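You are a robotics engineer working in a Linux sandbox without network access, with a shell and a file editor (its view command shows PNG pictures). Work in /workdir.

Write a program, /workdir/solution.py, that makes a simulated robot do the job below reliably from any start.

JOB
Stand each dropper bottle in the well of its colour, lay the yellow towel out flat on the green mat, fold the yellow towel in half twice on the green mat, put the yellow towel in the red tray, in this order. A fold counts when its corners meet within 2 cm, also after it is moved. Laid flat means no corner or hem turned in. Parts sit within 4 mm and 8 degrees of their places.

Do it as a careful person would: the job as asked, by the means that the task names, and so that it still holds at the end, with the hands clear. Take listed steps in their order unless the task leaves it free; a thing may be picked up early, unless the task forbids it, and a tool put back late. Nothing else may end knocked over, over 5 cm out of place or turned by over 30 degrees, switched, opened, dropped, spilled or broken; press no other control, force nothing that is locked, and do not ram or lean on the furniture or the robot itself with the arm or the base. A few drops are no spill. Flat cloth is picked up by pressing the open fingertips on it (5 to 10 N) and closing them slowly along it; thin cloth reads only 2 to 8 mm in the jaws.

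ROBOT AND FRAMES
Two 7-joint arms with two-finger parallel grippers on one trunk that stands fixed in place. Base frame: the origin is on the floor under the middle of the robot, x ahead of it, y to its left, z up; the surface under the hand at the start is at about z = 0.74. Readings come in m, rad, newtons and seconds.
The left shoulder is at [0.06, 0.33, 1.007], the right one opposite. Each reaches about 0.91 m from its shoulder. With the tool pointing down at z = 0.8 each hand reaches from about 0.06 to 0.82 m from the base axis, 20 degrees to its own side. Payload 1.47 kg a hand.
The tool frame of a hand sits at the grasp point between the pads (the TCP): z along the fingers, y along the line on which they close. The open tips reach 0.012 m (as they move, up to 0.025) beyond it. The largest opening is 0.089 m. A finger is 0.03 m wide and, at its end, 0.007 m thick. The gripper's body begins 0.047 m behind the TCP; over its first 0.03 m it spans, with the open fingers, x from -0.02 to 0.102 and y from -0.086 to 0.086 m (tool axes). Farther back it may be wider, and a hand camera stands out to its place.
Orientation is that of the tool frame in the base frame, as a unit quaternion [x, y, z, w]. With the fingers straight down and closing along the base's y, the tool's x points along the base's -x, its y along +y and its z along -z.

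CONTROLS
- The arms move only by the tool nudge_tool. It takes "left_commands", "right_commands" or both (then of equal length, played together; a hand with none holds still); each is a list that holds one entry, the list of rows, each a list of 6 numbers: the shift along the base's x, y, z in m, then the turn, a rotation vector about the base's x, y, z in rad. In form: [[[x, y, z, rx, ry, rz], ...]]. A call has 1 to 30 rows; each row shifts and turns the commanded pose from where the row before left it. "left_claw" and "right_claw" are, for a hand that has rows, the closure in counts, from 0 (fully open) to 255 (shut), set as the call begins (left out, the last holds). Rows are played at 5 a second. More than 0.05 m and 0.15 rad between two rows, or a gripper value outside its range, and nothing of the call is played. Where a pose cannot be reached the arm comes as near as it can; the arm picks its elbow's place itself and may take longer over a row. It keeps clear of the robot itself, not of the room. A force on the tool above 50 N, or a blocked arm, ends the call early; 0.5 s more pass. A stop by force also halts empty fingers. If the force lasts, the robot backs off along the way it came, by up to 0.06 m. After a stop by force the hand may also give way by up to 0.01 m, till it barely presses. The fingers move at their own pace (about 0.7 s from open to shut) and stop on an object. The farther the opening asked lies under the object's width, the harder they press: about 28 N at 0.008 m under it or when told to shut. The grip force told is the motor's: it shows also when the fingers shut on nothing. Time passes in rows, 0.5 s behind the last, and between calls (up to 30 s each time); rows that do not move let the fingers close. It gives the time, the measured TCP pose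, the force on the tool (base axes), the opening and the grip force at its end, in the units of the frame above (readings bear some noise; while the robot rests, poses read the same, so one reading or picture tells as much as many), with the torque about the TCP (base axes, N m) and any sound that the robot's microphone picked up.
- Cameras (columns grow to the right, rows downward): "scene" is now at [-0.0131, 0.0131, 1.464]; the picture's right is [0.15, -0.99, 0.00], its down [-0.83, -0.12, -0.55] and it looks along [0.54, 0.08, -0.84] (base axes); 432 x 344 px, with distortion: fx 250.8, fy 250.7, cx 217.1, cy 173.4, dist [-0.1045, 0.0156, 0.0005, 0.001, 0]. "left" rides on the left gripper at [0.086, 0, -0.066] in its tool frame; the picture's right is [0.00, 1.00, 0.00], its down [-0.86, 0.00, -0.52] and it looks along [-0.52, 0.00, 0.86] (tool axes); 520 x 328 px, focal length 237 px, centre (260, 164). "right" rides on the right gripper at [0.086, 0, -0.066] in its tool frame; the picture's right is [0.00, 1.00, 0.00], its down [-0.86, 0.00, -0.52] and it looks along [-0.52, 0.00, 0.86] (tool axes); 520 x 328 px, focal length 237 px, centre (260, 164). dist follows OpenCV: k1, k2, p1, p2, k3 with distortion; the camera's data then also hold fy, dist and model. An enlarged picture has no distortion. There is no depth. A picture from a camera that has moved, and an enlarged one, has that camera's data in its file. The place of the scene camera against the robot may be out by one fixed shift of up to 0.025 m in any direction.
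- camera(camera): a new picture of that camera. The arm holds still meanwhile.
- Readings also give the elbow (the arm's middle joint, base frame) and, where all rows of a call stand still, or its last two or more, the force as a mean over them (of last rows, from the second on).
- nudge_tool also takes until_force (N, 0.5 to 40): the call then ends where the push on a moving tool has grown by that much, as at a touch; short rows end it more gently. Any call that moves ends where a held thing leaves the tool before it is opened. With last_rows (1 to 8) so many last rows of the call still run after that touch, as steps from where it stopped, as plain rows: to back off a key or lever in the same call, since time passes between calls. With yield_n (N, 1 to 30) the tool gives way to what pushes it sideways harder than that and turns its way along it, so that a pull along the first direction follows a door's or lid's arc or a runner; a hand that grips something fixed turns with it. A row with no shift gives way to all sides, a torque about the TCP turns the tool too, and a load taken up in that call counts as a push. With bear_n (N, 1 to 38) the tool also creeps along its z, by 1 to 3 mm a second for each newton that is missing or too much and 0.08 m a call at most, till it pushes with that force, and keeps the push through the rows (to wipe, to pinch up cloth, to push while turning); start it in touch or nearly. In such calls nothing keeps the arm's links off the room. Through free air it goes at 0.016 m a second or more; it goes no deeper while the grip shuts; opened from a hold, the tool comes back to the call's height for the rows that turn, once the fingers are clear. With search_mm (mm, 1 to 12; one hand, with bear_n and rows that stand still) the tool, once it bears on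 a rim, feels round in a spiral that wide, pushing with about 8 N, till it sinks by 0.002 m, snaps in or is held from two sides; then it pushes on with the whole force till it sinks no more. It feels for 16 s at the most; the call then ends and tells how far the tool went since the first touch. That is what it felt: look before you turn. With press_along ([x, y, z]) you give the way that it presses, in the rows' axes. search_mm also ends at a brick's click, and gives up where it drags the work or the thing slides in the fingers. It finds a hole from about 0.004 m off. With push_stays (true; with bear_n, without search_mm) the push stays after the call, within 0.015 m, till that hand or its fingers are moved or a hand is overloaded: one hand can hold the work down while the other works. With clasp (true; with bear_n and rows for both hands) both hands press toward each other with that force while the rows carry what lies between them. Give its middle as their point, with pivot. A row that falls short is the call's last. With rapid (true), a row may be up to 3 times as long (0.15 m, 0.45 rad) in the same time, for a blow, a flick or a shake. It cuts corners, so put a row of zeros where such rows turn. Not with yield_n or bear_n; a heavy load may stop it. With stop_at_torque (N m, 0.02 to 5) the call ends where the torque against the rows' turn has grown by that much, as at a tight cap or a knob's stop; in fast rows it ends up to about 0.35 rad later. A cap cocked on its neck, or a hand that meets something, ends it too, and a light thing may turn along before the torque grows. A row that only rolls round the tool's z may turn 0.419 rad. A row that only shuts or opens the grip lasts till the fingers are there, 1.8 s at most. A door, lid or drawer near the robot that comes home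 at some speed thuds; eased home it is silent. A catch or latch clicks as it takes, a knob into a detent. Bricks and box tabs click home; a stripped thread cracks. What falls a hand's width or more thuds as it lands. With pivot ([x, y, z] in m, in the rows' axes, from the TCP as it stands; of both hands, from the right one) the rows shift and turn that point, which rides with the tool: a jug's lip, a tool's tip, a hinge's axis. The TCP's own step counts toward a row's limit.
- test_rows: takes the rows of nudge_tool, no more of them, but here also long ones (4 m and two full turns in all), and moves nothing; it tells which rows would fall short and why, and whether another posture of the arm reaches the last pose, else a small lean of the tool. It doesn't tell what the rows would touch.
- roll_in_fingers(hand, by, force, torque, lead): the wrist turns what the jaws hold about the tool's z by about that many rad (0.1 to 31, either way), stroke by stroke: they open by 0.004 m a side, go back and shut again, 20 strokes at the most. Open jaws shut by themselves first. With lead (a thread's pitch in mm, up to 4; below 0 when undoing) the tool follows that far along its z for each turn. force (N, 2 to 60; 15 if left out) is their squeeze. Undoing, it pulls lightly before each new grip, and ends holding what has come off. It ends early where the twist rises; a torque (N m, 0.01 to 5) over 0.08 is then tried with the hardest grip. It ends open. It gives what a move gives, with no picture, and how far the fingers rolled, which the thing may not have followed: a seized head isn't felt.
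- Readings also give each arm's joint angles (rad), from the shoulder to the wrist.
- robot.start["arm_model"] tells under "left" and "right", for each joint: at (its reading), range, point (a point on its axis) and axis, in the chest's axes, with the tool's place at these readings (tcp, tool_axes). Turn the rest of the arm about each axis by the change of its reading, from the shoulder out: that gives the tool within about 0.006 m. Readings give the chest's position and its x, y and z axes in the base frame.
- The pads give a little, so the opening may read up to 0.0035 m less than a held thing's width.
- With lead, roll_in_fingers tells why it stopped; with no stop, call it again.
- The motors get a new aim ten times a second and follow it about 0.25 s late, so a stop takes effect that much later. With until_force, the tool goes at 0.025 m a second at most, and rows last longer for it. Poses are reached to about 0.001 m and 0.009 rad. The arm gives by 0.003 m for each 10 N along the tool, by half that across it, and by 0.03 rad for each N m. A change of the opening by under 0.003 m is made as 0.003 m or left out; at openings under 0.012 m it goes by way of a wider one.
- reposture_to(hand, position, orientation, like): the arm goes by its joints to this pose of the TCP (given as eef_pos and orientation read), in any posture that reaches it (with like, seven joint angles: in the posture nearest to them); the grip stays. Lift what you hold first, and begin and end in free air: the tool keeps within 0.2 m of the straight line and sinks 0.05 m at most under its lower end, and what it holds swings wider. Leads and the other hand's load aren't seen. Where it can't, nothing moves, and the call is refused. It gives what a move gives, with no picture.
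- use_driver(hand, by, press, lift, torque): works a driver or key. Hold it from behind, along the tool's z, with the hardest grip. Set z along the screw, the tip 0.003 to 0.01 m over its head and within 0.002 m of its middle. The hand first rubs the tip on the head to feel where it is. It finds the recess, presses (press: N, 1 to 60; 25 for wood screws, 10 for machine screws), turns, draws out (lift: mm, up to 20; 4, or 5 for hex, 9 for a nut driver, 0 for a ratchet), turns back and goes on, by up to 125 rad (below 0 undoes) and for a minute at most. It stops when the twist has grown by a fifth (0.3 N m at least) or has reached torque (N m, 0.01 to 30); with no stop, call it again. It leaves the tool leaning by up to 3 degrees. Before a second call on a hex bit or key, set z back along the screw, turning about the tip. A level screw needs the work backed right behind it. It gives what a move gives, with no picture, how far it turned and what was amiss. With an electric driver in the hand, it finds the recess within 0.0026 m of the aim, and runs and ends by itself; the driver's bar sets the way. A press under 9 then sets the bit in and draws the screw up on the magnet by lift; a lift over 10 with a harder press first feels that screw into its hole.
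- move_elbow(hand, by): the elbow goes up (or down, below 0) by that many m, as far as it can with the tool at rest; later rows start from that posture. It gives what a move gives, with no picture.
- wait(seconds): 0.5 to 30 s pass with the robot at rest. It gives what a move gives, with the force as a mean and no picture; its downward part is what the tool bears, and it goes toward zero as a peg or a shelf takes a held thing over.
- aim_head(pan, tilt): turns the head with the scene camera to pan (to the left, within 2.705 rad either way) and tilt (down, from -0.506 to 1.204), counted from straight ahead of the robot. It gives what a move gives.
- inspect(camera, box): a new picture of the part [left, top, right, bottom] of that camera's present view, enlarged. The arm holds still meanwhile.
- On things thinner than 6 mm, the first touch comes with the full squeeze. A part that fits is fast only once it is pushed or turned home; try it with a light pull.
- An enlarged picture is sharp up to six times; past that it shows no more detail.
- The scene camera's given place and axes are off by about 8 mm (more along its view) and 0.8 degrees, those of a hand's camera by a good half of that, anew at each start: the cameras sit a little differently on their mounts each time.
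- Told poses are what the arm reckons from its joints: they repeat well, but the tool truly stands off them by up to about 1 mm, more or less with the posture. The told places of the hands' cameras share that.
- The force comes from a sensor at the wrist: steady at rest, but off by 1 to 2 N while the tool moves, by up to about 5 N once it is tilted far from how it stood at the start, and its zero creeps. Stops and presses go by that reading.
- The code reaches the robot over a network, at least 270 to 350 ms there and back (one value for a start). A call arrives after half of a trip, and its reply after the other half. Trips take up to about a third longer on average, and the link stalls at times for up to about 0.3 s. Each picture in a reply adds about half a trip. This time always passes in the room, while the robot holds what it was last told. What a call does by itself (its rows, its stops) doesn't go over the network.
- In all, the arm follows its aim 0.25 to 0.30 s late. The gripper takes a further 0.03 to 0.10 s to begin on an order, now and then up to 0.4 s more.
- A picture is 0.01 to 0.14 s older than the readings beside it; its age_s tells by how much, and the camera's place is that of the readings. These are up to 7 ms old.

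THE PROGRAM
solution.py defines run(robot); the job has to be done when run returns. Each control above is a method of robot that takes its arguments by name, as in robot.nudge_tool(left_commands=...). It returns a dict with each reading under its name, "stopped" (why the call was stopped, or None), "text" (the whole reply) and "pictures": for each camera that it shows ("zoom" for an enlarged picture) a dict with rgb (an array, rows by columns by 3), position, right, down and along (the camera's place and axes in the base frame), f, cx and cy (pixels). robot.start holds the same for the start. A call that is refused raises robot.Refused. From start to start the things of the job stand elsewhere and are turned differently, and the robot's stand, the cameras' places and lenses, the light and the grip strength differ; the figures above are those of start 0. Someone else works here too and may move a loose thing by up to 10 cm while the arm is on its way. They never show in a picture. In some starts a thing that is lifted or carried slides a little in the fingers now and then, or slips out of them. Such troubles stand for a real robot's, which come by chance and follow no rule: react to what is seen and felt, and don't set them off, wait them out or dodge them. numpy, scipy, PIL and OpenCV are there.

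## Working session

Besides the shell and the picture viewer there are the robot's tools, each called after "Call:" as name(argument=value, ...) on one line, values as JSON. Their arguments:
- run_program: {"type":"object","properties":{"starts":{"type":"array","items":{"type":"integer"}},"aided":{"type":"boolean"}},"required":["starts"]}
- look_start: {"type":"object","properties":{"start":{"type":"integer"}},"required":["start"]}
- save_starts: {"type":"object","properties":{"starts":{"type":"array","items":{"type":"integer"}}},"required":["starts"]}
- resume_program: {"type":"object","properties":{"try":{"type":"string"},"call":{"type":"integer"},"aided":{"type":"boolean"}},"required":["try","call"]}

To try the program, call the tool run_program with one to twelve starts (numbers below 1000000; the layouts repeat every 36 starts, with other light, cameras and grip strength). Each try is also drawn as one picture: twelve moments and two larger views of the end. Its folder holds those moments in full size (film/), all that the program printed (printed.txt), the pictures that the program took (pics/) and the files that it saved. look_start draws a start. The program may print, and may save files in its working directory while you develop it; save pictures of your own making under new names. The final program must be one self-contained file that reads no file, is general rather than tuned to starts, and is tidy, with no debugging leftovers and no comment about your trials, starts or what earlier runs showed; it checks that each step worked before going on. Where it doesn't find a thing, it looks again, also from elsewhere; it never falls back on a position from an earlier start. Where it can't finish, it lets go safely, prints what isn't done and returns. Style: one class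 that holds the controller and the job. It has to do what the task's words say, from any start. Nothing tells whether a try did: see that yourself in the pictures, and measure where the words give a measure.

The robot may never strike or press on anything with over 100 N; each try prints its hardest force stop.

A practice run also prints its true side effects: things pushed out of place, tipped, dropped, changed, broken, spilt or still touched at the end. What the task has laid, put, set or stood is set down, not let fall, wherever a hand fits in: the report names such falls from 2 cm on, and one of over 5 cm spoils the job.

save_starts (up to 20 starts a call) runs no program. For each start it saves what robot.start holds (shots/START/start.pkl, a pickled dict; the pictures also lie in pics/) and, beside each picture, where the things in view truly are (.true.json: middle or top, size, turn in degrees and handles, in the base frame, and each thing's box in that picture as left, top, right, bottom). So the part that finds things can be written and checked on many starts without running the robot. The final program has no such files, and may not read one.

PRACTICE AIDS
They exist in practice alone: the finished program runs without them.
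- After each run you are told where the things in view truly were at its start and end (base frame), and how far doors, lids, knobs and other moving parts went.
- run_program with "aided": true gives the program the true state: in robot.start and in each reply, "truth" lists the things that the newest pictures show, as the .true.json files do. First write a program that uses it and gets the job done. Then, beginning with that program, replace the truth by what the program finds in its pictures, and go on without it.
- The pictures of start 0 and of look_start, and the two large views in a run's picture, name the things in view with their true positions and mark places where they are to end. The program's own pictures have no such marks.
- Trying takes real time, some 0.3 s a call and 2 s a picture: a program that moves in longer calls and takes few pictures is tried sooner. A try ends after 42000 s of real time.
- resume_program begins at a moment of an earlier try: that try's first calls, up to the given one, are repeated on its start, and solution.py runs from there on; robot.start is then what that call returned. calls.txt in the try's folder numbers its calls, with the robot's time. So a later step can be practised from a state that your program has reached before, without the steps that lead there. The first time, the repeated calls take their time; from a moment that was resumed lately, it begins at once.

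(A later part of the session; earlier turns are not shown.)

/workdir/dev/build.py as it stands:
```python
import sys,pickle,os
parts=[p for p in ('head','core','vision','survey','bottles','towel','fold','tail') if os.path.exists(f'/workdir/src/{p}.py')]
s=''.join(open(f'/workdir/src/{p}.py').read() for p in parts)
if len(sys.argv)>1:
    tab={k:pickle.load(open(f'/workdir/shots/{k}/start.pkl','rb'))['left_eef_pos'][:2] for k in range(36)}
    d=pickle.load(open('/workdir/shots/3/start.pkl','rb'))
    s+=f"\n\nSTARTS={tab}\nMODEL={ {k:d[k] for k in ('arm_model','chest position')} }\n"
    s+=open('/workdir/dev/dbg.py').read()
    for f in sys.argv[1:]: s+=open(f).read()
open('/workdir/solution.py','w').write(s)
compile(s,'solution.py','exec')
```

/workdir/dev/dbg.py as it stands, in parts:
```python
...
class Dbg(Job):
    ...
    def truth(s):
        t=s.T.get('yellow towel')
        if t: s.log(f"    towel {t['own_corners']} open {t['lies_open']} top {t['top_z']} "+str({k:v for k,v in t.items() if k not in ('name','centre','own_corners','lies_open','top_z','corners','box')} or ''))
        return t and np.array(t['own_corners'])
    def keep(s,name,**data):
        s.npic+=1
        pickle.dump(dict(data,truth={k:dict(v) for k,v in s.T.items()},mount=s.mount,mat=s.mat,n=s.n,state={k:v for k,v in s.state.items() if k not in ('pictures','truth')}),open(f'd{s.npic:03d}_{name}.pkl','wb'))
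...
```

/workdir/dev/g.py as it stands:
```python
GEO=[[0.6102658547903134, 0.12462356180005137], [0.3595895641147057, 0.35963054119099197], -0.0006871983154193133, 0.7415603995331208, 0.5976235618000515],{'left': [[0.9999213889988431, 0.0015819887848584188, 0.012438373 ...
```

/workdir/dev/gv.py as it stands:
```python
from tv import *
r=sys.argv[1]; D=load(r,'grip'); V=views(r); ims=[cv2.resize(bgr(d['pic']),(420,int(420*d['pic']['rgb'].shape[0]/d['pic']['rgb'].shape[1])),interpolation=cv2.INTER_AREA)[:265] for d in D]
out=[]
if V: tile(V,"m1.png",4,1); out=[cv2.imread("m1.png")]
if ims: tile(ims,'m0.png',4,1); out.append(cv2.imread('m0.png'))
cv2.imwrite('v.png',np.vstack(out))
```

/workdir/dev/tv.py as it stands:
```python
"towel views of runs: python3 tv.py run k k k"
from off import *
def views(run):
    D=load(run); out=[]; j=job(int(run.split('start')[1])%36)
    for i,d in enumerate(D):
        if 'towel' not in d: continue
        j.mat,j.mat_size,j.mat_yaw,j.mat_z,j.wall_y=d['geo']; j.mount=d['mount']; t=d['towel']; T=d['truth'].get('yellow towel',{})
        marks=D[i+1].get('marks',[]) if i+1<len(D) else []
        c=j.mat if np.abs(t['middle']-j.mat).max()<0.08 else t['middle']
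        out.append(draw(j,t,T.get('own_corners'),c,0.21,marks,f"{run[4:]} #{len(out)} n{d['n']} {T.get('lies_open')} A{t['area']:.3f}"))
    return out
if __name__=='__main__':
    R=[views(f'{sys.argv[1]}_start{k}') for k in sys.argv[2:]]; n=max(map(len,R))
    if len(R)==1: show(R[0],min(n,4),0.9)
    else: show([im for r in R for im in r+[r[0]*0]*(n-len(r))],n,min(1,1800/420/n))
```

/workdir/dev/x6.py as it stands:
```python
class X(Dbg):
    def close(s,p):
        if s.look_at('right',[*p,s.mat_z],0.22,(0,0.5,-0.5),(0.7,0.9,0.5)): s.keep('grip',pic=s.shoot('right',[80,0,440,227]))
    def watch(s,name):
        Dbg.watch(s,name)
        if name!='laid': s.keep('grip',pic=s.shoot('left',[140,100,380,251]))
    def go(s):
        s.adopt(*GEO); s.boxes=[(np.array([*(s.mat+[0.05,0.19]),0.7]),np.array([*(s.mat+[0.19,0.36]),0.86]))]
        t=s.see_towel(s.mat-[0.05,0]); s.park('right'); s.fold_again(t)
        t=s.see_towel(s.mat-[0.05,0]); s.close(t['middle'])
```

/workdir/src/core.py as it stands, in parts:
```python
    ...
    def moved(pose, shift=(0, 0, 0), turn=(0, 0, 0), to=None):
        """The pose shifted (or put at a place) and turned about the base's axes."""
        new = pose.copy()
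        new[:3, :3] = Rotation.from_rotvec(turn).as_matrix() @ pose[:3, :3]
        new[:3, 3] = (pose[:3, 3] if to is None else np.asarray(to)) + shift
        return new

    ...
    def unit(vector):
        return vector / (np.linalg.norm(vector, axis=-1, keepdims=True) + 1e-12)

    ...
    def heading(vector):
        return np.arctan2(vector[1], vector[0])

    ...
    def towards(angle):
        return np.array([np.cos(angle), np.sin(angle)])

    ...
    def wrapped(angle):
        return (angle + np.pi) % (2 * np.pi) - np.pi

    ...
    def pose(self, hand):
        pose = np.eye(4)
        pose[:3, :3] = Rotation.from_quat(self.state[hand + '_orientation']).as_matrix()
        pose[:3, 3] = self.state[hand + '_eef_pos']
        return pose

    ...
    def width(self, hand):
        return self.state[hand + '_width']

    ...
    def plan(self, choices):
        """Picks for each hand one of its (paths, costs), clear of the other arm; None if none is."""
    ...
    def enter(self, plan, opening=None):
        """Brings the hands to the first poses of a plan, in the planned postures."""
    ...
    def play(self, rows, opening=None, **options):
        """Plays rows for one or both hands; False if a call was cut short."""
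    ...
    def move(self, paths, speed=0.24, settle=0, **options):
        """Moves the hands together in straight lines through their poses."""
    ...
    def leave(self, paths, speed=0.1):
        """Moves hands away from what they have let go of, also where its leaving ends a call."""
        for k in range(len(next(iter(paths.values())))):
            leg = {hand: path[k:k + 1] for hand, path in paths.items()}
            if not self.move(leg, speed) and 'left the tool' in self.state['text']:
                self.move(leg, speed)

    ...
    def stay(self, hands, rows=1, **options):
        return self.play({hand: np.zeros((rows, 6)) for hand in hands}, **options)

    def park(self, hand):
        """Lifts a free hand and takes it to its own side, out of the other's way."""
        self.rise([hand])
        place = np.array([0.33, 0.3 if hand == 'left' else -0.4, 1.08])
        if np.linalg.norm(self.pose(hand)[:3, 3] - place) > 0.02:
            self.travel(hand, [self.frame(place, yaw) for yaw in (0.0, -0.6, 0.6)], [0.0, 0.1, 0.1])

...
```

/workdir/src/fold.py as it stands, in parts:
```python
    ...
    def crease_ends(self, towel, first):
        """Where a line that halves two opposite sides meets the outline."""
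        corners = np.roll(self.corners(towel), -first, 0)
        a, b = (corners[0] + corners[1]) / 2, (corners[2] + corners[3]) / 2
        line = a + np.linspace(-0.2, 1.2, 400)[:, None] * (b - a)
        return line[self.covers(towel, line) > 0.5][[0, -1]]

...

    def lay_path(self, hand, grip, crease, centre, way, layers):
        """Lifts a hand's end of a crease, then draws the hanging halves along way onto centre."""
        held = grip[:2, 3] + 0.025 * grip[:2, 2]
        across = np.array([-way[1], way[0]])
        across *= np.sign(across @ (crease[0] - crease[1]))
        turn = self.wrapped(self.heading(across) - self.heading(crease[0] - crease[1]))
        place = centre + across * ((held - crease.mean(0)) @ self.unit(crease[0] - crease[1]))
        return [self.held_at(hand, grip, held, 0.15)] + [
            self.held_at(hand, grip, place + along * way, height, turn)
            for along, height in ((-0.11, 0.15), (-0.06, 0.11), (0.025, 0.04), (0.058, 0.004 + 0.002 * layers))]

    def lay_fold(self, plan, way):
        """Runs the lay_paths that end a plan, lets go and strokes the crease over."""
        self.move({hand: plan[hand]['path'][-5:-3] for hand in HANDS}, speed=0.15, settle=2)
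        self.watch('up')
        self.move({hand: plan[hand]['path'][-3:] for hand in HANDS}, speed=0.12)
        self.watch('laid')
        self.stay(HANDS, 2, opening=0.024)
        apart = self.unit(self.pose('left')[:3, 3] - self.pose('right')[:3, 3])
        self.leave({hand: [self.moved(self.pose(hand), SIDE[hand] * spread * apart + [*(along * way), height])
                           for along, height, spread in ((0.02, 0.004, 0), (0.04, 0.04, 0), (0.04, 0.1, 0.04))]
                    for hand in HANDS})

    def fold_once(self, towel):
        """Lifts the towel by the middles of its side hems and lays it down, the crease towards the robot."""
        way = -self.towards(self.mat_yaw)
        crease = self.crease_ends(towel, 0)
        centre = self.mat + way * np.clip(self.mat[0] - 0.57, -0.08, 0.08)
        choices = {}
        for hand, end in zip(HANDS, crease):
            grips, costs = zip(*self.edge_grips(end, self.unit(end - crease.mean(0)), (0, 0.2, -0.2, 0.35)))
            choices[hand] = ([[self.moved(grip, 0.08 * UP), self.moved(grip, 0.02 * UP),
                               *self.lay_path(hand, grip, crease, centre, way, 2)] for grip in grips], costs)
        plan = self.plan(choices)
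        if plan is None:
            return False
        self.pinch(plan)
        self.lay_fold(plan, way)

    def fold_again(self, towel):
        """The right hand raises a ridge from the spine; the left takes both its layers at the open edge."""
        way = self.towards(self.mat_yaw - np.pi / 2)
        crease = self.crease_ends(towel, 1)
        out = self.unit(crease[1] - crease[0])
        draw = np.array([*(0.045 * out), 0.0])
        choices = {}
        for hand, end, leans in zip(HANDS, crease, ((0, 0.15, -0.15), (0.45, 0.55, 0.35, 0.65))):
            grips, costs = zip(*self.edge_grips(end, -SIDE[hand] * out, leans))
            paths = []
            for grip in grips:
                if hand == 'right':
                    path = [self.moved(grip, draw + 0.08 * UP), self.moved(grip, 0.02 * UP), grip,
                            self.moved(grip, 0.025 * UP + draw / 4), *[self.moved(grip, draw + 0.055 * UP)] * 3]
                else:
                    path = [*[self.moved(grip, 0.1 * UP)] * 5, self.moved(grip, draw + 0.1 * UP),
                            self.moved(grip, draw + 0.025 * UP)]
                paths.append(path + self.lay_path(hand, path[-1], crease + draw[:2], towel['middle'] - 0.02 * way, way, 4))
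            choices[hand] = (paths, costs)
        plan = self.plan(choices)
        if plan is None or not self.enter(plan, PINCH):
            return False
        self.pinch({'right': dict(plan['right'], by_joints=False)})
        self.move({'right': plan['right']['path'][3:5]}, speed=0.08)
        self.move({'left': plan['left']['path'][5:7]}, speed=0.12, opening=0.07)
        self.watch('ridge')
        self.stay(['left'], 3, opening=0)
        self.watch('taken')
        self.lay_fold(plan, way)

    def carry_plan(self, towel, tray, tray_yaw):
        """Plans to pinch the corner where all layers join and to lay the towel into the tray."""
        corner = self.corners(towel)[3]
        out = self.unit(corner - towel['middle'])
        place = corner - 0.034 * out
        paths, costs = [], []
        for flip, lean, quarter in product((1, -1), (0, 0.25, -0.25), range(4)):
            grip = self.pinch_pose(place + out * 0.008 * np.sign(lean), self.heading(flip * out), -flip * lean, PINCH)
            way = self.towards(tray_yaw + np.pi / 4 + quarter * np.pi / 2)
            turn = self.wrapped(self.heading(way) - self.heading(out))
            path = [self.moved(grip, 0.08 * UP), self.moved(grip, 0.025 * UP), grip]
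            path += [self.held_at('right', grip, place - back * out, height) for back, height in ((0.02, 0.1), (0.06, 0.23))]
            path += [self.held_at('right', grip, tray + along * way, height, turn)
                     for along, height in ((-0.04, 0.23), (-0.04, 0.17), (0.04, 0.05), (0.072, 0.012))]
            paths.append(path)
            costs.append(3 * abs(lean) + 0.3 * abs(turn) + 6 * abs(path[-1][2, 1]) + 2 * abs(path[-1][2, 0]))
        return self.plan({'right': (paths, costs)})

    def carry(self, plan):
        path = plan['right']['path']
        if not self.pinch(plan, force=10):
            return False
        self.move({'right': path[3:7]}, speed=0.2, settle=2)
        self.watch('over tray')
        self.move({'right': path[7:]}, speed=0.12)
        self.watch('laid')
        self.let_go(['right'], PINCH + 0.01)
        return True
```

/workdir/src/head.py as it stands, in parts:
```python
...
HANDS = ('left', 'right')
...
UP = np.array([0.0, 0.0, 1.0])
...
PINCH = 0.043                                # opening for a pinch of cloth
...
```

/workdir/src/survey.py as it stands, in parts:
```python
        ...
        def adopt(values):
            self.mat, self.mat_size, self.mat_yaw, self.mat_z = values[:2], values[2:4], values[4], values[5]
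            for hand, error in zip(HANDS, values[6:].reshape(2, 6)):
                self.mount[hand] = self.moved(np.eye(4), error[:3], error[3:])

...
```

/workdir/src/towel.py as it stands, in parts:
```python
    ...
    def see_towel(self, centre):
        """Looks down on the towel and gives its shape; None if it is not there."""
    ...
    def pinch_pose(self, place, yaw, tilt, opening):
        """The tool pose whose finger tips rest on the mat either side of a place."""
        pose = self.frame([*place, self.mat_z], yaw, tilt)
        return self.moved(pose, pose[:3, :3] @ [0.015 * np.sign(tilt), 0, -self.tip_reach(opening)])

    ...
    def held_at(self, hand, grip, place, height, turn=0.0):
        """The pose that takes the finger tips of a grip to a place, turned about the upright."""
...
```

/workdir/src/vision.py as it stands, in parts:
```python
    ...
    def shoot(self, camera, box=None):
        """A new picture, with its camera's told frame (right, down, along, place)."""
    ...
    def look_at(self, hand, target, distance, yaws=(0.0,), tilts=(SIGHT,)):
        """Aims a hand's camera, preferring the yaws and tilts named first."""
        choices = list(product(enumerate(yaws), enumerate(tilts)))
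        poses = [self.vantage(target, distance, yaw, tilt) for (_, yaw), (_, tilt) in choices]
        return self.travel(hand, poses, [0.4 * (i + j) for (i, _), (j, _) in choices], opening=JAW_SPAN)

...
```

Call:
resume_program(try="016_start6", call=143, aided=true)

```text
start 6: the program ran to its end; ended at 362 s after 36 calls; force stops 0; side effects: none; picture: runs/021_start6/film.png
truly, at the start (base frame, m): red dropper bottle middle [0.424, 0.382, 0.778], turned -132.0 degrees; orange dropper bottle middle [0.581, 0.364, 0.778], turned -59.0 degrees; yellow dropper bottle middle [0.522, 0.394, 0.778], turned 161.0 degrees; green dropper bottle middle [0.426, 0.328, 0.778], turned -48.0 degrees; teal dropper bottle middle [0.497, 0.45, 0.778], turned -10.0 degrees; blue dropper bottle middle [0.484, 0.503, 0.778], turned -91.0 degrees; purple dropper bottle middle [0.451, 0.444, 0.778], turned 84.0 degrees; pink dropper bottle middle [0.58, 0.492, 0.778], turned -22.0 degrees; brown dropper bottle middle [0.482, 0.345, 0.778], turned 154.0 degrees; black dropper bottle middle [0.416, 0.275, 0.778], turned 25.0 degrees; white dropper bottle middle [0.531, 0.507, 0.778], turned 52.0 degrees; yellow towel middle [0.515, -0.177, 0.758], its own corners [[0.456, -0.272, 0.741], [0.517, -0.233, 0.741], [0.519, -0.157, 0.769], [0.452, -0.13, 0.759]], 20% lying open; green mat top [0.61, 0.125, 0.742], turned -90.0 degrees; red tray top [0.812, -0.208, 0.744], turned -84.0 degrees
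truly, at the end (base frame, m): red dropper bottle middle [0.424, 0.382, 0.778], turned -132.0 degrees; orange dropper bottle middle [0.581, 0.364, 0.778], turned -59.0 degrees; yellow dropper bottle middle [0.522, 0.394, 0.778], turned 161.0 degrees; green dropper bottle middle [0.426, 0.328, 0.778], turned -48.0 degrees; teal dropper bottle middle [0.497, 0.45, 0.778], turned -10.0 degrees; blue dropper bottle middle [0.484, 0.503, 0.778], turned -91.0 degrees; purple dropper bottle middle [0.451, 0.444, 0.778], turned 84.0 degrees; brown dropper bottle middle [0.482, 0.345, 0.778], turned 154.0 degrees; black dropper bottle middle [0.416, 0.275, 0.778], turned 25.0 degrees; white dropper bottle middle [0.531, 0.507, 0.778], turned 52.0 degrees; yellow towel middle [0.563, 0.131, 0.75], its own corners [[0.646, 0.189, 0.743], [0.617, 0.189, 0.743], [0.63, 0.196, 0.743], [0.635, 0.194, 0.743]], 25% lying open; green mat top [0.61, 0.125, 0.742], turned -90.0 degrees; red tray top [0.812, -0.208, 0.744], turned -84.0 degrees; bottle stand middle [0.73, 0.4, 0.767], turned -90.0 degrees
```

```bash
cd /workdir; cut -c1-200 runs/021_start6/log.txt; cd dev; python3 gv.py 021_start6
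```

```text
[5 t=300 r=11] seen area 0.0451
    towel [[0.623, 0.272, 0.744], [0.623, -0.023, 0.754], [0.622, -0.023, 0.744], [0.62, 0.275, 0.744]] open 0.51 top 0.755 
[14 t=326 r=137] pinched ['right'] {'right': (1, 0.8)} | r [0.49, 0.1244, 0.7725] F[1.0, -1.3, 9.1] w0.0037
    towel [[0.611, 0.27, 0.745], [0.61, -0.022, 0.756], [0.612, -0.022, 0.745], [0.608, 0.274, 0.744]] open 0.48 top 0.762 
[16 t=330 r=188] ridge | l [0.5692, 0.1236, 0.7905] F[-0.5, 0.1, 0.2] w0.07 | r [0.4408, 0.1249, 0.8191] F[0.7, 0.8, -0.2] w0.0037
    towel [[0.585, 0.234, 0.745], [0.582, 0.016, 0.756], [0.584, 0.015, 0.744], [0.583, 0.237, 0.744]] open 0.4 top 0.806 
[18 t=332 r=228] taken | l [0.569, 0.1238, 0.7906] F[-0.5, 0.3, 0.0] w0.0044 | r [0.4408, 0.1249, 0.8191] F[0.6, 0.7, 0.0] w0.0037
    towel [[0.589, 0.22, 0.745], [0.585, 0.027, 0.756], [0.586, 0.024, 0.744], [0.589, 0.218, 0.744]] open 0.37 top 0.806 
[20 t=336 r=287] up | l [0.6142, 0.2542, 0.9172] F[-0.6, 0.4, -0.4] w0.0044 | r [0.4874, 0.2539, 0.9204] F[0.9, 1.0, -0.3] w0.0037
    towel [[0.639, 0.257, 0.787], [0.614, 0.252, 0.775], [0.623, 0.262, 0.771], [0.619, 0.269, 0.773]] open 0.09 top 0.925 
[22 t=339 r=332] laid | l [0.6152, 0.0858, 0.7809] F[-0.7, 2.4, 5.1] w0.0048 | r [0.4861, 0.086, 0.7834] F[1.1, 1.4, 1.6] w0.0037
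    towel [[0.646, 0.186, 0.743], [0.617, 0.19, 0.743], [0.63, 0.196, 0.743], [0.634, 0.193, 0.744]] open 0.22 top 0.788 
[33 t=357 r=413] seen area 0.0227
    towel [[0.646, 0.189, 0.743], [0.617, 0.189, 0.743], [0.63, 0.196, 0.743], [0.635, 0.194, 0.743]] open 0.25 top 0.771 
```

View /workdir/dev/v.png

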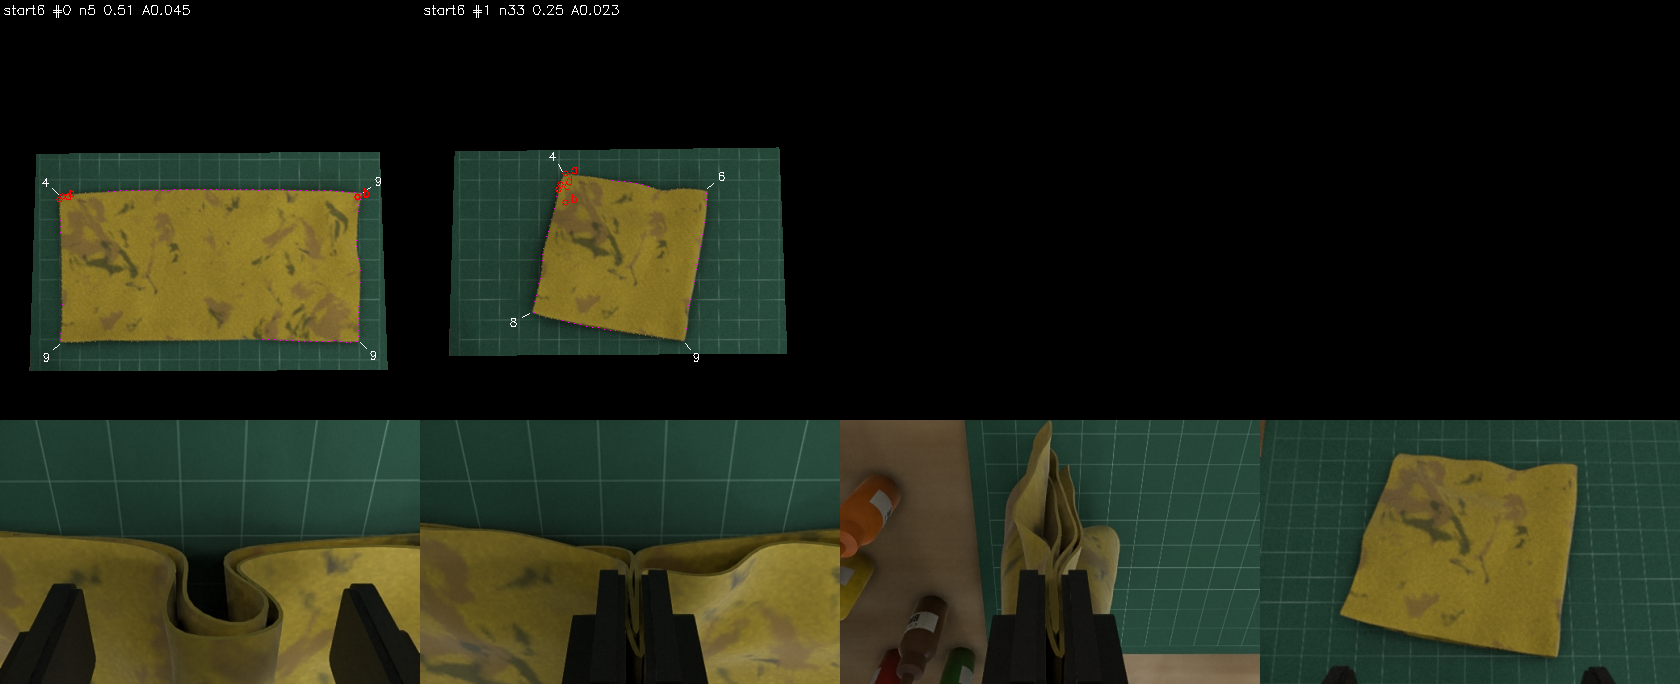

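```bash
cd /workdir; python3 - <<'E'
p='/workdir/src/fold.py'; s=open(p).read()
s=s.replace("0.045 * out), 0.0])","0.05 * out), 0.0])").replace("draw + 0.055 * UP","draw + 0.052 * UP").replace("draw + 0.025 * UP)]","draw + 0.033 * UP)]")
s=s.replace("centre, way, layers):","centre, way, low):").replace("held, 0.15)] + [","held, low + 0.142)] + [").replace("place + along * way, height, turn)\n            for along, height in ((-0.11, 0.15), (-0.06, 0.11), (0.025, 0.04), (0.058, 0.004 + 0.002 * layers))]","place + along * way, low + height, turn)\n            for along, height in ((-0.11, 0.142), (-0.06, 0.102), (0.025, 0.032), (0.058, 0.0))]")
s=s.replace("centre, way, 2)]","centre, way, 0.008)]").replace("0.02 * way, way, 4))","0.02 * way, way, {'left': 0.012, 'right': 0.031}[hand]))")
s=s.replace("self.move({'left': plan['left']['path'][5:7]}, speed=0.12, opening=0.07)","self.stay(['left'], opening=0.07)\n        self.move({hand: plan[hand]['path'][5:7] for hand in HANDS}, speed=0.12)")
open(p,'w').write(s)
E
cat >> dev/x6.py <<'E'
        s.carry(s.carry_plan(t,np.array([0.812,-0.208]),np.radians(-84)))
        s.close(np.array([0.812,-0.208])); s.truth()
E
sed -i "s/s.shoot('left',\[140,100,380,251\])/s.shoot('left',[140,100,380,251]) if name!='over tray' else s.shoot('right')/" dev/x6.py
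python3 dev/build.py dev/g.py dev/x6.py
```

```text
(no output)
```

Call:
resume_program(try="016_start6", call=143, aided=true)

```text
start 6: the program ran to its end; ended at 394 s after 49 calls; force stops 0; side effects: none; picture: runs/022_start6/film.png
truly, at the start (base frame, m): red dropper bottle middle [0.424, 0.382, 0.778], turned -132.0 degrees; orange dropper bottle middle [0.581, 0.364, 0.778], turned -59.0 degrees; yellow dropper bottle middle [0.522, 0.394, 0.778], turned 161.0 degrees; green dropper bottle middle [0.426, 0.328, 0.778], turned -48.0 degrees; teal dropper bottle middle [0.497, 0.45, 0.778], turned -10.0 degrees; blue dropper bottle middle [0.484, 0.503, 0.778], turned -91.0 degrees; purple dropper bottle middle [0.451, 0.444, 0.778], turned 84.0 degrees; pink dropper bottle middle [0.58, 0.492, 0.778], turned -22.0 degrees; brown dropper bottle middle [0.482, 0.345, 0.778], turned 154.0 degrees; black dropper bottle middle [0.416, 0.275, 0.778], turned 25.0 degrees; white dropper bottle middle [0.531, 0.507, 0.778], turned 52.0 degrees; yellow towel middle [0.515, -0.177, 0.758], its own corners [[0.456, -0.272, 0.741], [0.517, -0.233, 0.741], [0.519, -0.157, 0.769], [0.452, -0.13, 0.759]], 20% lying open; green mat top [0.61, 0.125, 0.742], turned -90.0 degrees; red tray top [0.812, -0.208, 0.744], turned -84.0 degrees
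truly, at the end (base frame, m): red dropper bottle middle [0.424, 0.382, 0.778], turned -132.0 degrees; orange dropper bottle middle [0.581, 0.364, 0.778], turned -59.0 degrees; yellow dropper bottle middle [0.522, 0.394, 0.778], turned 161.0 degrees; green dropper bottle middle [0.426, 0.328, 0.778], turned -48.0 degrees; teal dropper bottle middle [0.497, 0.45, 0.778], turned -10.0 degrees; blue dropper bottle middle [0.484, 0.503, 0.778], turned -91.0 degrees; purple dropper bottle middle [0.451, 0.444, 0.778], turned 84.0 degrees; brown dropper bottle middle [0.482, 0.345, 0.778], turned 154.0 degrees; black dropper bottle middle [0.416, 0.275, 0.778], turned 25.0 degrees; white dropper bottle middle [0.531, 0.507, 0.778], turned 52.0 degrees; yellow towel middle [0.801, -0.225, 0.761], its own corners [[0.79, -0.129, 0.754], [0.88, -0.22, 0.745], [0.843, -0.196, 0.754], [0.814, -0.152, 0.747]], 22% lying open; green mat top [0.61, 0.125, 0.742], turned -90.0 degrees; red tray top [0.812, -0.208, 0.744], turned -84.0 degrees; red tray middle [0.812, -0.208, 0.754], turned -84.0 degrees
```

```bash
cd /workdir; cut -c1-200 runs/022_start6/log.txt; cd dev; python3 gv.py 022_start6
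```

```text
[5 t=300 r=10] seen area 0.0451
    towel [[0.623, 0.272, 0.744], [0.623, -0.023, 0.754], [0.622, -0.023, 0.744], [0.62, 0.275, 0.744]] open 0.51 top 0.755 
[13 t=328 r=172] pinched ['right'] {'right': (7, 1.7)} | r [0.4868, 0.1247, 0.772] F[0.9, 0.3, 7.6] w0.0037
    towel [[0.61, 0.27, 0.745], [0.609, -0.021, 0.756], [0.61, -0.022, 0.745], [0.608, 0.273, 0.744]] open 0.48 top 0.762 
[16 t=333 r=255] ridge | l [0.5616, 0.1229, 0.8001] F[-0.8, 0.8, 0.1] w0.07 | r [0.4351, 0.1246, 0.8211] F[0.7, 1.2, -0.6] w0.0037
    towel [[0.581, 0.232, 0.745], [0.579, 0.016, 0.757], [0.581, 0.015, 0.745], [0.58, 0.236, 0.744]] open 0.39 top 0.808 
[18 t=336 r=297] taken | l [0.5616, 0.1231, 0.8004] F[-0.6, 0.5, 0.1] w0.0044 | r [0.4351, 0.1246, 0.8211] F[0.7, 1.1, -0.6] w0.0037
    towel [[0.581, 0.232, 0.745], [0.579, 0.016, 0.756], [0.581, 0.015, 0.744], [0.58, 0.235, 0.744]] open 0.39 top 0.808 
[20 t=339 r=357] up | l [0.6113, 0.2545, 0.9225] F[-0.6, 0.2, 0.0] w0.0044 | r [0.4843, 0.254, 0.9437] F[0.8, 1.4, -0.9] w0.0037
    towel [[0.606, 0.274, 0.772], [0.606, 0.237, 0.774], [0.608, 0.259, 0.763], [0.601, 0.265, 0.763]] open 0.08 top 0.931 
[22 t=342 r=413] laid | l [0.6118, 0.0862, 0.7817] F[-0.8, 1.8, 4.5] w0.0044 | r [0.4835, 0.0861, 0.8019] F[2.0, 1.7, -0.3] w0.0037
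    towel [[0.621, 0.205, 0.744], [0.604, 0.169, 0.743], [0.615, 0.206, 0.743], [0.617, 0.207, 0.744]] open 0.23 top 0.789 
[32 t=356 r=497] seen area 0.0247
    towel [[0.634, 0.188, 0.743], [0.604, 0.169, 0.743], [0.615, 0.205, 0.743], [0.617, 0.206, 0.745]] open 0.29 top 0.763 
[40 t=375 r=656] pinched ['right'] {'right': (15, 0.9)} | r [0.5058, 0.0777, 0.7701] F[-1.4, -1.0, 10.3] w0.0037
    towel [[0.63, 0.179, 0.743], [0.603, 0.164, 0.743], [0.616, 0.199, 0.743], [0.615, 0.198, 0.745]] open 0.24 top 0.777 
[41 t=380 r=715] over tray | l [0.3303, 0.2996, 1.0803] F[-0.5, 0.3, 0.2] w0.0245 | r [0.8222, -0.182, 0.9336] F[0.8, 0.8, -0.5] w0.0031
    towel [[0.811, -0.131, 0.795], [0.884, -0.213, 0.756], [0.843, -0.194, 0.745], [0.811, -0.155, 0.749]] open 0.15 top 0.931 
[43 t=384 r=749] laid | l [0.3303, 0.2996, 1.0803] F[-0.6, 0.1, 0.4] w0.0245 | r [0.7655, -0.2645, 0.781] F[0.3, 1.2, 1.5] w0.0031
    towel [[0.785, -0.134, 0.745], [0.883, -0.22, 0.745], [0.843, -0.196, 0.753], [0.814, -0.152, 0.747]] open 0.2 top 0.796 
    towel [[0.79, -0.129, 0.754], [0.88, -0.22, 0.745], [0.843, -0.196, 0.754], [0.814, -0.152, 0.747]] open 0.22 top 0.794 
```

View /workdir/dev/v.png

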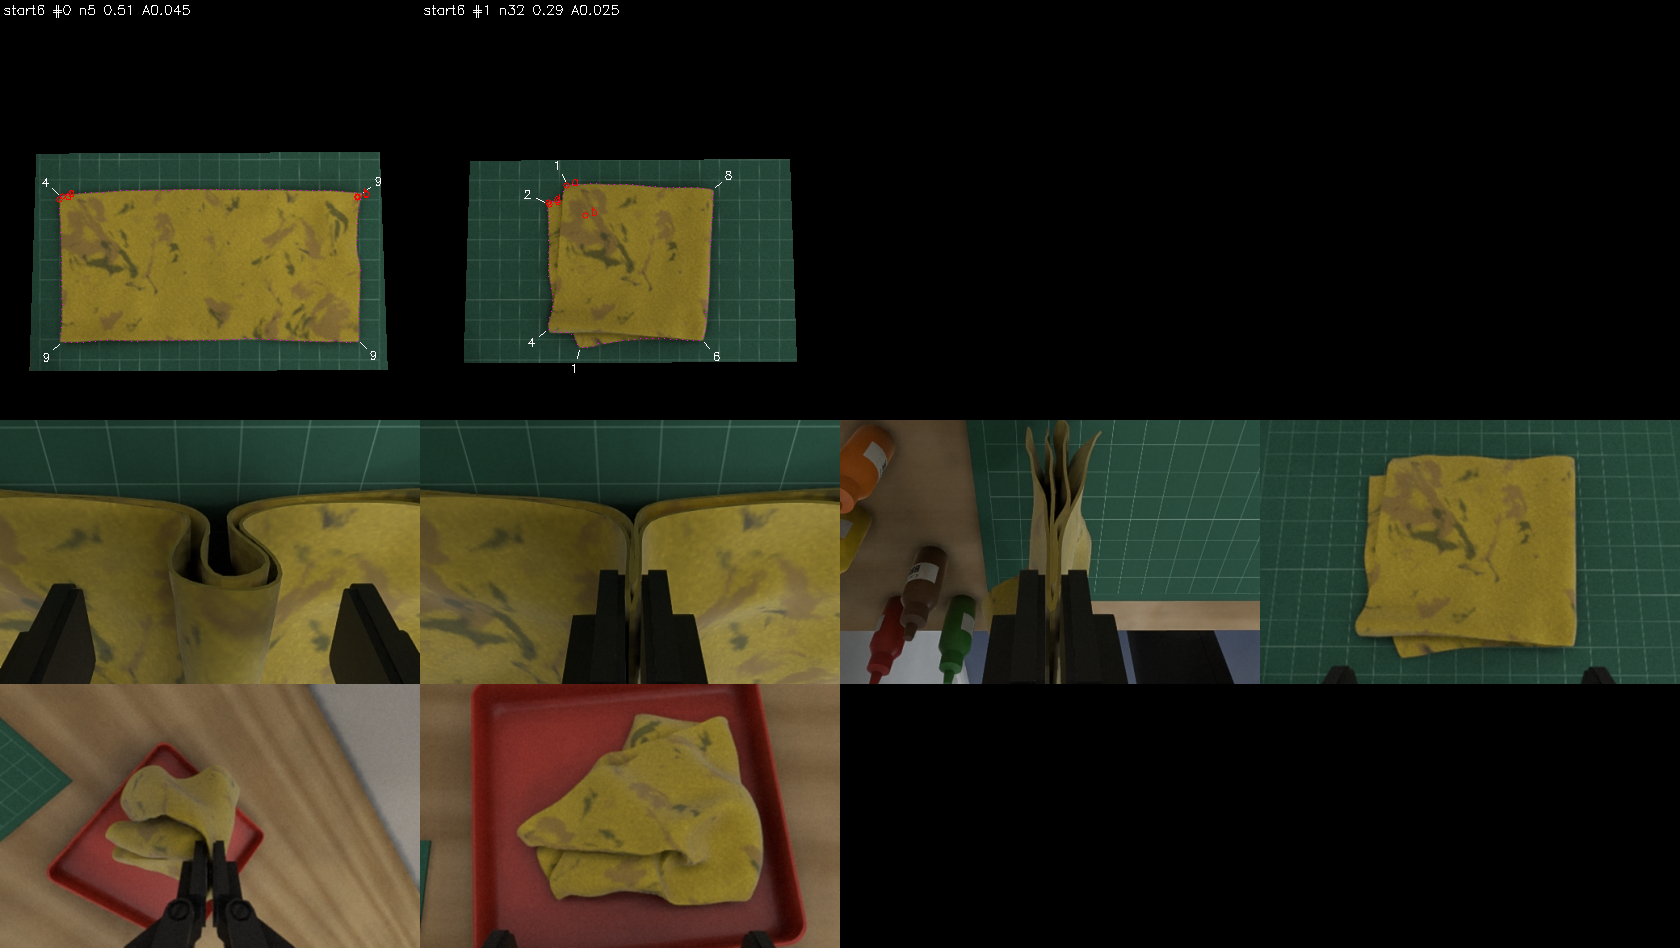

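```bash
cd /workdir
python3 - <<'E'
p='/workdir/src/fold.py'; s=open(p).read()
s=s.replace("for along, height in ((-0.11, 0.142), (-0.06, 0.102), (0.025, 0.032), (0.058, 0.0))]","for along, height in ((-0.2, 0.125), (-0.07, 0.088), (0.025, 0.03), (0.058, 0.0))]")
s=s.replace("towel['middle'] - 0.02 * way, way, {'left': 0.012, 'right': 0.031}[hand]","towel['middle'] + 0.07 * way, way, {'left': 0.018, 'right': 0.037}[hand]")
s=s.replace("self.stay(HANDS, 2, opening=0.024)","self.stay(HANDS, 2, opening=0.03)").replace("((0.02, 0.004, 0), (0.04, 0.04, 0), (0.04, 0.1, 0.04))","((0.035, 0.03, 0), (0.04, 0.1, 0.04))")
s=s[:s.index("    def carry_plan")]+'''    def carry_plan(self, towel, tray, tray_yaw):
        """Plans to roll the folded towel's spine up between the fingers and to lay it into the tray."""
        spine, hem = self.crease_ends(towel, 0)[::-1]
        out = self.unit(spine - hem)
        place = spine - out * (0.009 + PINCH / 2)
        paths, costs = [], []
        for flip, lean, quarter in product((1, -1), (0, 0.25, -0.25), range(4)):
            grip = self.pinch_pose(place, self.heading(out) + flip * np.pi / 2, lean, PINCH)
            way = self.towards(tray_yaw + quarter * np.pi / 2)
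            turn = self.wrapped(self.heading(way) - self.heading(out))
            path = [self.moved(grip, 0.08 * UP), self.moved(grip, 0.025 * UP), grip]
            path += [self.held_at('right', grip, place - back * out, height) for back, height in ((0.06, 0.09), (0.09, 0.17))]
            path += [self.held_at('right', grip, tray + along * way, height, turn)
                     for along, height in ((-0.085, 0.17), (-0.085, 0.12), (-0.02, 0.09), (0.03, 0.02))]
            paths.append(path)
            costs.append(3 * abs(lean) + 0.3 * abs(turn) + 6 * abs(path[-1][2, 1]) + 2 * abs(path[-1][2, 0]))
        return self.plan({'right': (paths, costs)}), out

    def work_finger(self, hand, out, openings, force):
        """Changes the opening under pressure while the finger on the inner side stays where it is."""
        for opening in openings:
            shift = np.array([*out, 0, 0, 0, 0]) * (opening - self.width(hand)) / 2
            self.play({hand: [shift]}, opening=opening, bear_n=force, press_along=[0, 0, -1])

    def carry(self, plan, out):
        path = plan['right']['path']
        self.enter(plan, PINCH)
        self.move({'right': path[1:2]}, speed=0.15)
        self.stay(['right'], 8, bear_n=10, press_along=[0, 0, -1])
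        self.watch('pressed')
        self.work_finger('right', out, (0.035, 0.027, 0.019, 0.012), 10)
        self.stay(['right'], 2, opening=0, bear_n=10, press_along=[0, 0, -1])
        self.watch('rolled')
        self.move({'right': path[3:7]}, speed=0.2, settle=2)
        self.watch('over tray')
        self.move({'right': path[7:]}, speed=0.12)
        self.watch('laid')
        self.stay(['right'], 5, bear_n=4, press_along=[0, 0, -1])
        self.work_finger('right', self.unit(path[-1][:2, 3] - path[-2][:2, 3]), (0.02, 0.03, 0.04, 0.05), 4)
        self.leave({'right': [self.moved(self.pose('right'), 0.08 * UP)]})
        return True
'''
open(p,'w').write(s)
E
cat > dev/x6.py <<'E'
class X(Dbg):
    def close(s,p):
        if s.look_at('right',[*p,s.mat_z],0.22,(0,0.5,-0.5),(0.7,0.9,0.5)): s.keep('grip',pic=s.shoot('right',[80,0,440,227]))
    def watch(s,name):
        Dbg.watch(s,name)
        if name in ('up',): s.keep('grip',pic=s.shoot('left',[140,100,380,251]))
        if name in ('pressed','rolled','over tray'): s.keep('grip',pic=s.shoot('right',[140,100,380,251]))
    def go(s):
        s.adopt(*GEO); s.boxes=[(np.array([*(s.mat+[0.05,0.19]),0.7]),np.array([*(s.mat+[0.19,0.36]),0.86]))]
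        t=s.see_towel(s.mat-[0.05,0]); s.park('right'); s.fold_again(t)
        t=s.see_towel(s.mat-[0.05,0.05]); s.close(t['middle'])
        s.carry(*s.carry_plan(t,np.array([0.812,-0.208]),np.radians(-84)))
        s.close(np.array([0.812,-0.208])); s.truth()
E
python3 dev/build.py dev/g.py dev/x6.py
```

```text
(no output)
```

Call:
resume_program(try="016_start6", call=143, aided=true)

```text
start 6: the program ran to its end; ended at 395 s after 54 calls; force stops 0; side effects: none; picture: runs/023_start6/film.png
truly, at the start (base frame, m): red dropper bottle middle [0.424, 0.382, 0.778], turned -132.0 degrees; orange dropper bottle middle [0.581, 0.364, 0.778], turned -59.0 degrees; yellow dropper bottle middle [0.522, 0.394, 0.778], turned 161.0 degrees; green dropper bottle middle [0.426, 0.328, 0.778], turned -48.0 degrees; teal dropper bottle middle [0.497, 0.45, 0.778], turned -10.0 degrees; blue dropper bottle middle [0.484, 0.503, 0.778], turned -91.0 degrees; purple dropper bottle middle [0.451, 0.444, 0.778], turned 84.0 degrees; pink dropper bottle middle [0.58, 0.492, 0.778], turned -22.0 degrees; brown dropper bottle middle [0.482, 0.345, 0.778], turned 154.0 degrees; black dropper bottle middle [0.416, 0.275, 0.778], turned 25.0 degrees; white dropper bottle middle [0.531, 0.507, 0.778], turned 52.0 degrees; yellow towel middle [0.515, -0.177, 0.758], its own corners [[0.456, -0.272, 0.741], [0.517, -0.233, 0.741], [0.519, -0.157, 0.769], [0.452, -0.13, 0.759]], 20% lying open; green mat top [0.61, 0.125, 0.742], turned -90.0 degrees; red tray top [0.812, -0.208, 0.744], turned -84.0 degrees
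truly, at the end (base frame, m): red dropper bottle middle [0.424, 0.382, 0.778], turned -132.0 degrees; orange dropper bottle middle [0.581, 0.364, 0.778], turned -59.0 degrees; yellow dropper bottle middle [0.522, 0.394, 0.778], turned 161.0 degrees; green dropper bottle middle [0.426, 0.328, 0.778], turned -48.0 degrees; teal dropper bottle middle [0.497, 0.45, 0.778], turned -10.0 degrees; blue dropper bottle middle [0.484, 0.503, 0.778], turned -91.0 degrees; purple dropper bottle middle [0.451, 0.444, 0.778], turned 84.0 degrees; brown dropper bottle middle [0.482, 0.345, 0.778], turned 154.0 degrees; black dropper bottle middle [0.416, 0.275, 0.778], turned 25.0 degrees; white dropper bottle middle [0.531, 0.507, 0.778], turned 52.0 degrees; yellow towel middle [0.808, -0.186, 0.752], its own corners [[0.884, -0.142, 0.745], [0.876, -0.099, 0.745], [0.857, -0.098, 0.766], [0.812, -0.098, 0.77]], 27% lying open; green mat top [0.61, 0.125, 0.742], turned -90.0 degrees; red tray top [0.812, -0.208, 0.744], turned -84.0 degrees; red tray middle [0.812, -0.208, 0.754], turned -84.0 degrees
```

```bash
cd /workdir; cut -c1-200 runs/023_start6/log.txt; cd dev; python3 gv.py 023_start6
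```

```text
[5 t=300 r=10] seen area 0.0451
    towel [[0.623, 0.272, 0.744], [0.623, -0.023, 0.754], [0.622, -0.023, 0.744], [0.62, 0.275, 0.744]] open 0.51 top 0.755 
[14 t=329 r=132] pinched ['right'] {'right': (1, 0.8)} | r [0.49, 0.125, 0.7725] F[0.4, -1.0, 9.0] w0.0041
    towel [[0.611, 0.27, 0.745], [0.61, -0.022, 0.756], [0.611, -0.022, 0.745], [0.609, 0.274, 0.744]] open 0.48 top 0.762 
[17 t=334 r=188] ridge | l [0.5614, 0.1233, 0.8006] F[-0.5, 0.3, 0.3] w0.07 | r [0.4376, 0.125, 0.8219] F[0.7, 0.9, -0.6] w0.0037
    towel [[0.581, 0.232, 0.745], [0.578, 0.017, 0.757], [0.58, 0.015, 0.745], [0.581, 0.236, 0.744]] open 0.4 top 0.809 
[18 t=336 r=212] taken | l [0.5613, 0.1236, 0.8005] F[-0.8, 0.3, 0.0] w0.0041 | r [0.4376, 0.125, 0.822] F[0.7, 1.0, -0.6] w0.0037
    towel [[0.581, 0.231, 0.745], [0.578, 0.017, 0.756], [0.58, 0.015, 0.744], [0.58, 0.235, 0.744]] open 0.39 top 0.809 
[19 t=339 r=254] up | l [0.6113, 0.2539, 0.9112] F[-0.6, 0.1, -0.3] w0.0041 | r [0.4873, 0.2547, 0.932] F[0.7, 1.3, -0.2] w0.0037
    towel [[0.609, 0.27, 0.763], [0.607, 0.242, 0.763], [0.61, 0.263, 0.754], [0.604, 0.27, 0.754]] open 0.07 top 0.919 
[21 t=343 r=307] laid | l [0.6106, -0.0041, 0.7869] F[-1.0, 0.8, 0.3] w0.0041 | r [0.4861, -0.0046, 0.8086] F[1.2, 0.9, -0.5] w0.0037
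    towel [[0.629, 0.107, 0.747], [0.628, 0.097, 0.743], [0.626, 0.11, 0.744], [0.625, 0.114, 0.748]] open 0.23 top 0.796 
   (24 nudge_tool) left hand out of reach, approached as far as the arm can: row 4 (row 4: the arm is stretched; short by 0.014 m and 0.0 rad)
[31 t=359 r=372] seen area 0.0236
    towel [[0.629, 0.108, 0.747], [0.628, 0.097, 0.743], [0.626, 0.11, 0.744], [0.625, 0.115, 0.747]] open 0.27 top 0.767 
[36 t=368 r=405] pressed | l [0.3302, 0.2999, 1.0805] F[-0.5, 0.4, 0.4] w0.0299 | r [0.5517, -0.0064, 0.7694] F[-0.9, -0.5, 2.8] w0.0425
    towel [[0.632, 0.104, 0.747], [0.628, 0.097, 0.743], [0.626, 0.11, 0.744], [0.626, 0.114, 0.748]] open 0.26 top 0.77 
[42 t=376 r=487] rolled | l [0.33, 0.2998, 1.0806] F[-0.6, 0.3, 0.6] w0.0299 | r [0.5549, 0.0049, 0.7709] F[0.5, -2.4, 11.1] w0.0031
    towel [[0.635, 0.096, 0.745], [0.628, 0.097, 0.743], [0.626, 0.111, 0.744], [0.626, 0.115, 0.747]] open 0.23 top 0.777 
[44 t=381 r=553] over tray | l [0.3302, 0.2999, 1.0805] F[-0.5, 0.2, 0.3] w0.0299 | r [0.7908, -0.1259, 0.8834] F[0.8, 0.5, -0.5] w0.0024
    towel [[0.875, -0.094, 0.776], [0.879, -0.09, 0.771], [0.858, -0.078, 0.777], [0.819, -0.062, 0.745]] open 0.13 top 0.884 
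[46 t=383 r=586] laid | l [0.3301, 0.2999, 1.0805] F[-0.4, 0.1, 0.3] w0.0299 | r [0.8062, -0.2377, 0.7908] F[0.6, 0.5, 0.5] w0.0024
    towel [[0.88, -0.139, 0.746], [0.877, -0.099, 0.745], [0.857, -0.098, 0.766], [0.811, -0.098, 0.774]] open 0.25 top 0.793 
    towel [[0.884, -0.142, 0.745], [0.876, -0.099, 0.745], [0.857, -0.098, 0.766], [0.812, -0.098, 0.77]] open 0.27 top 0.773 
```

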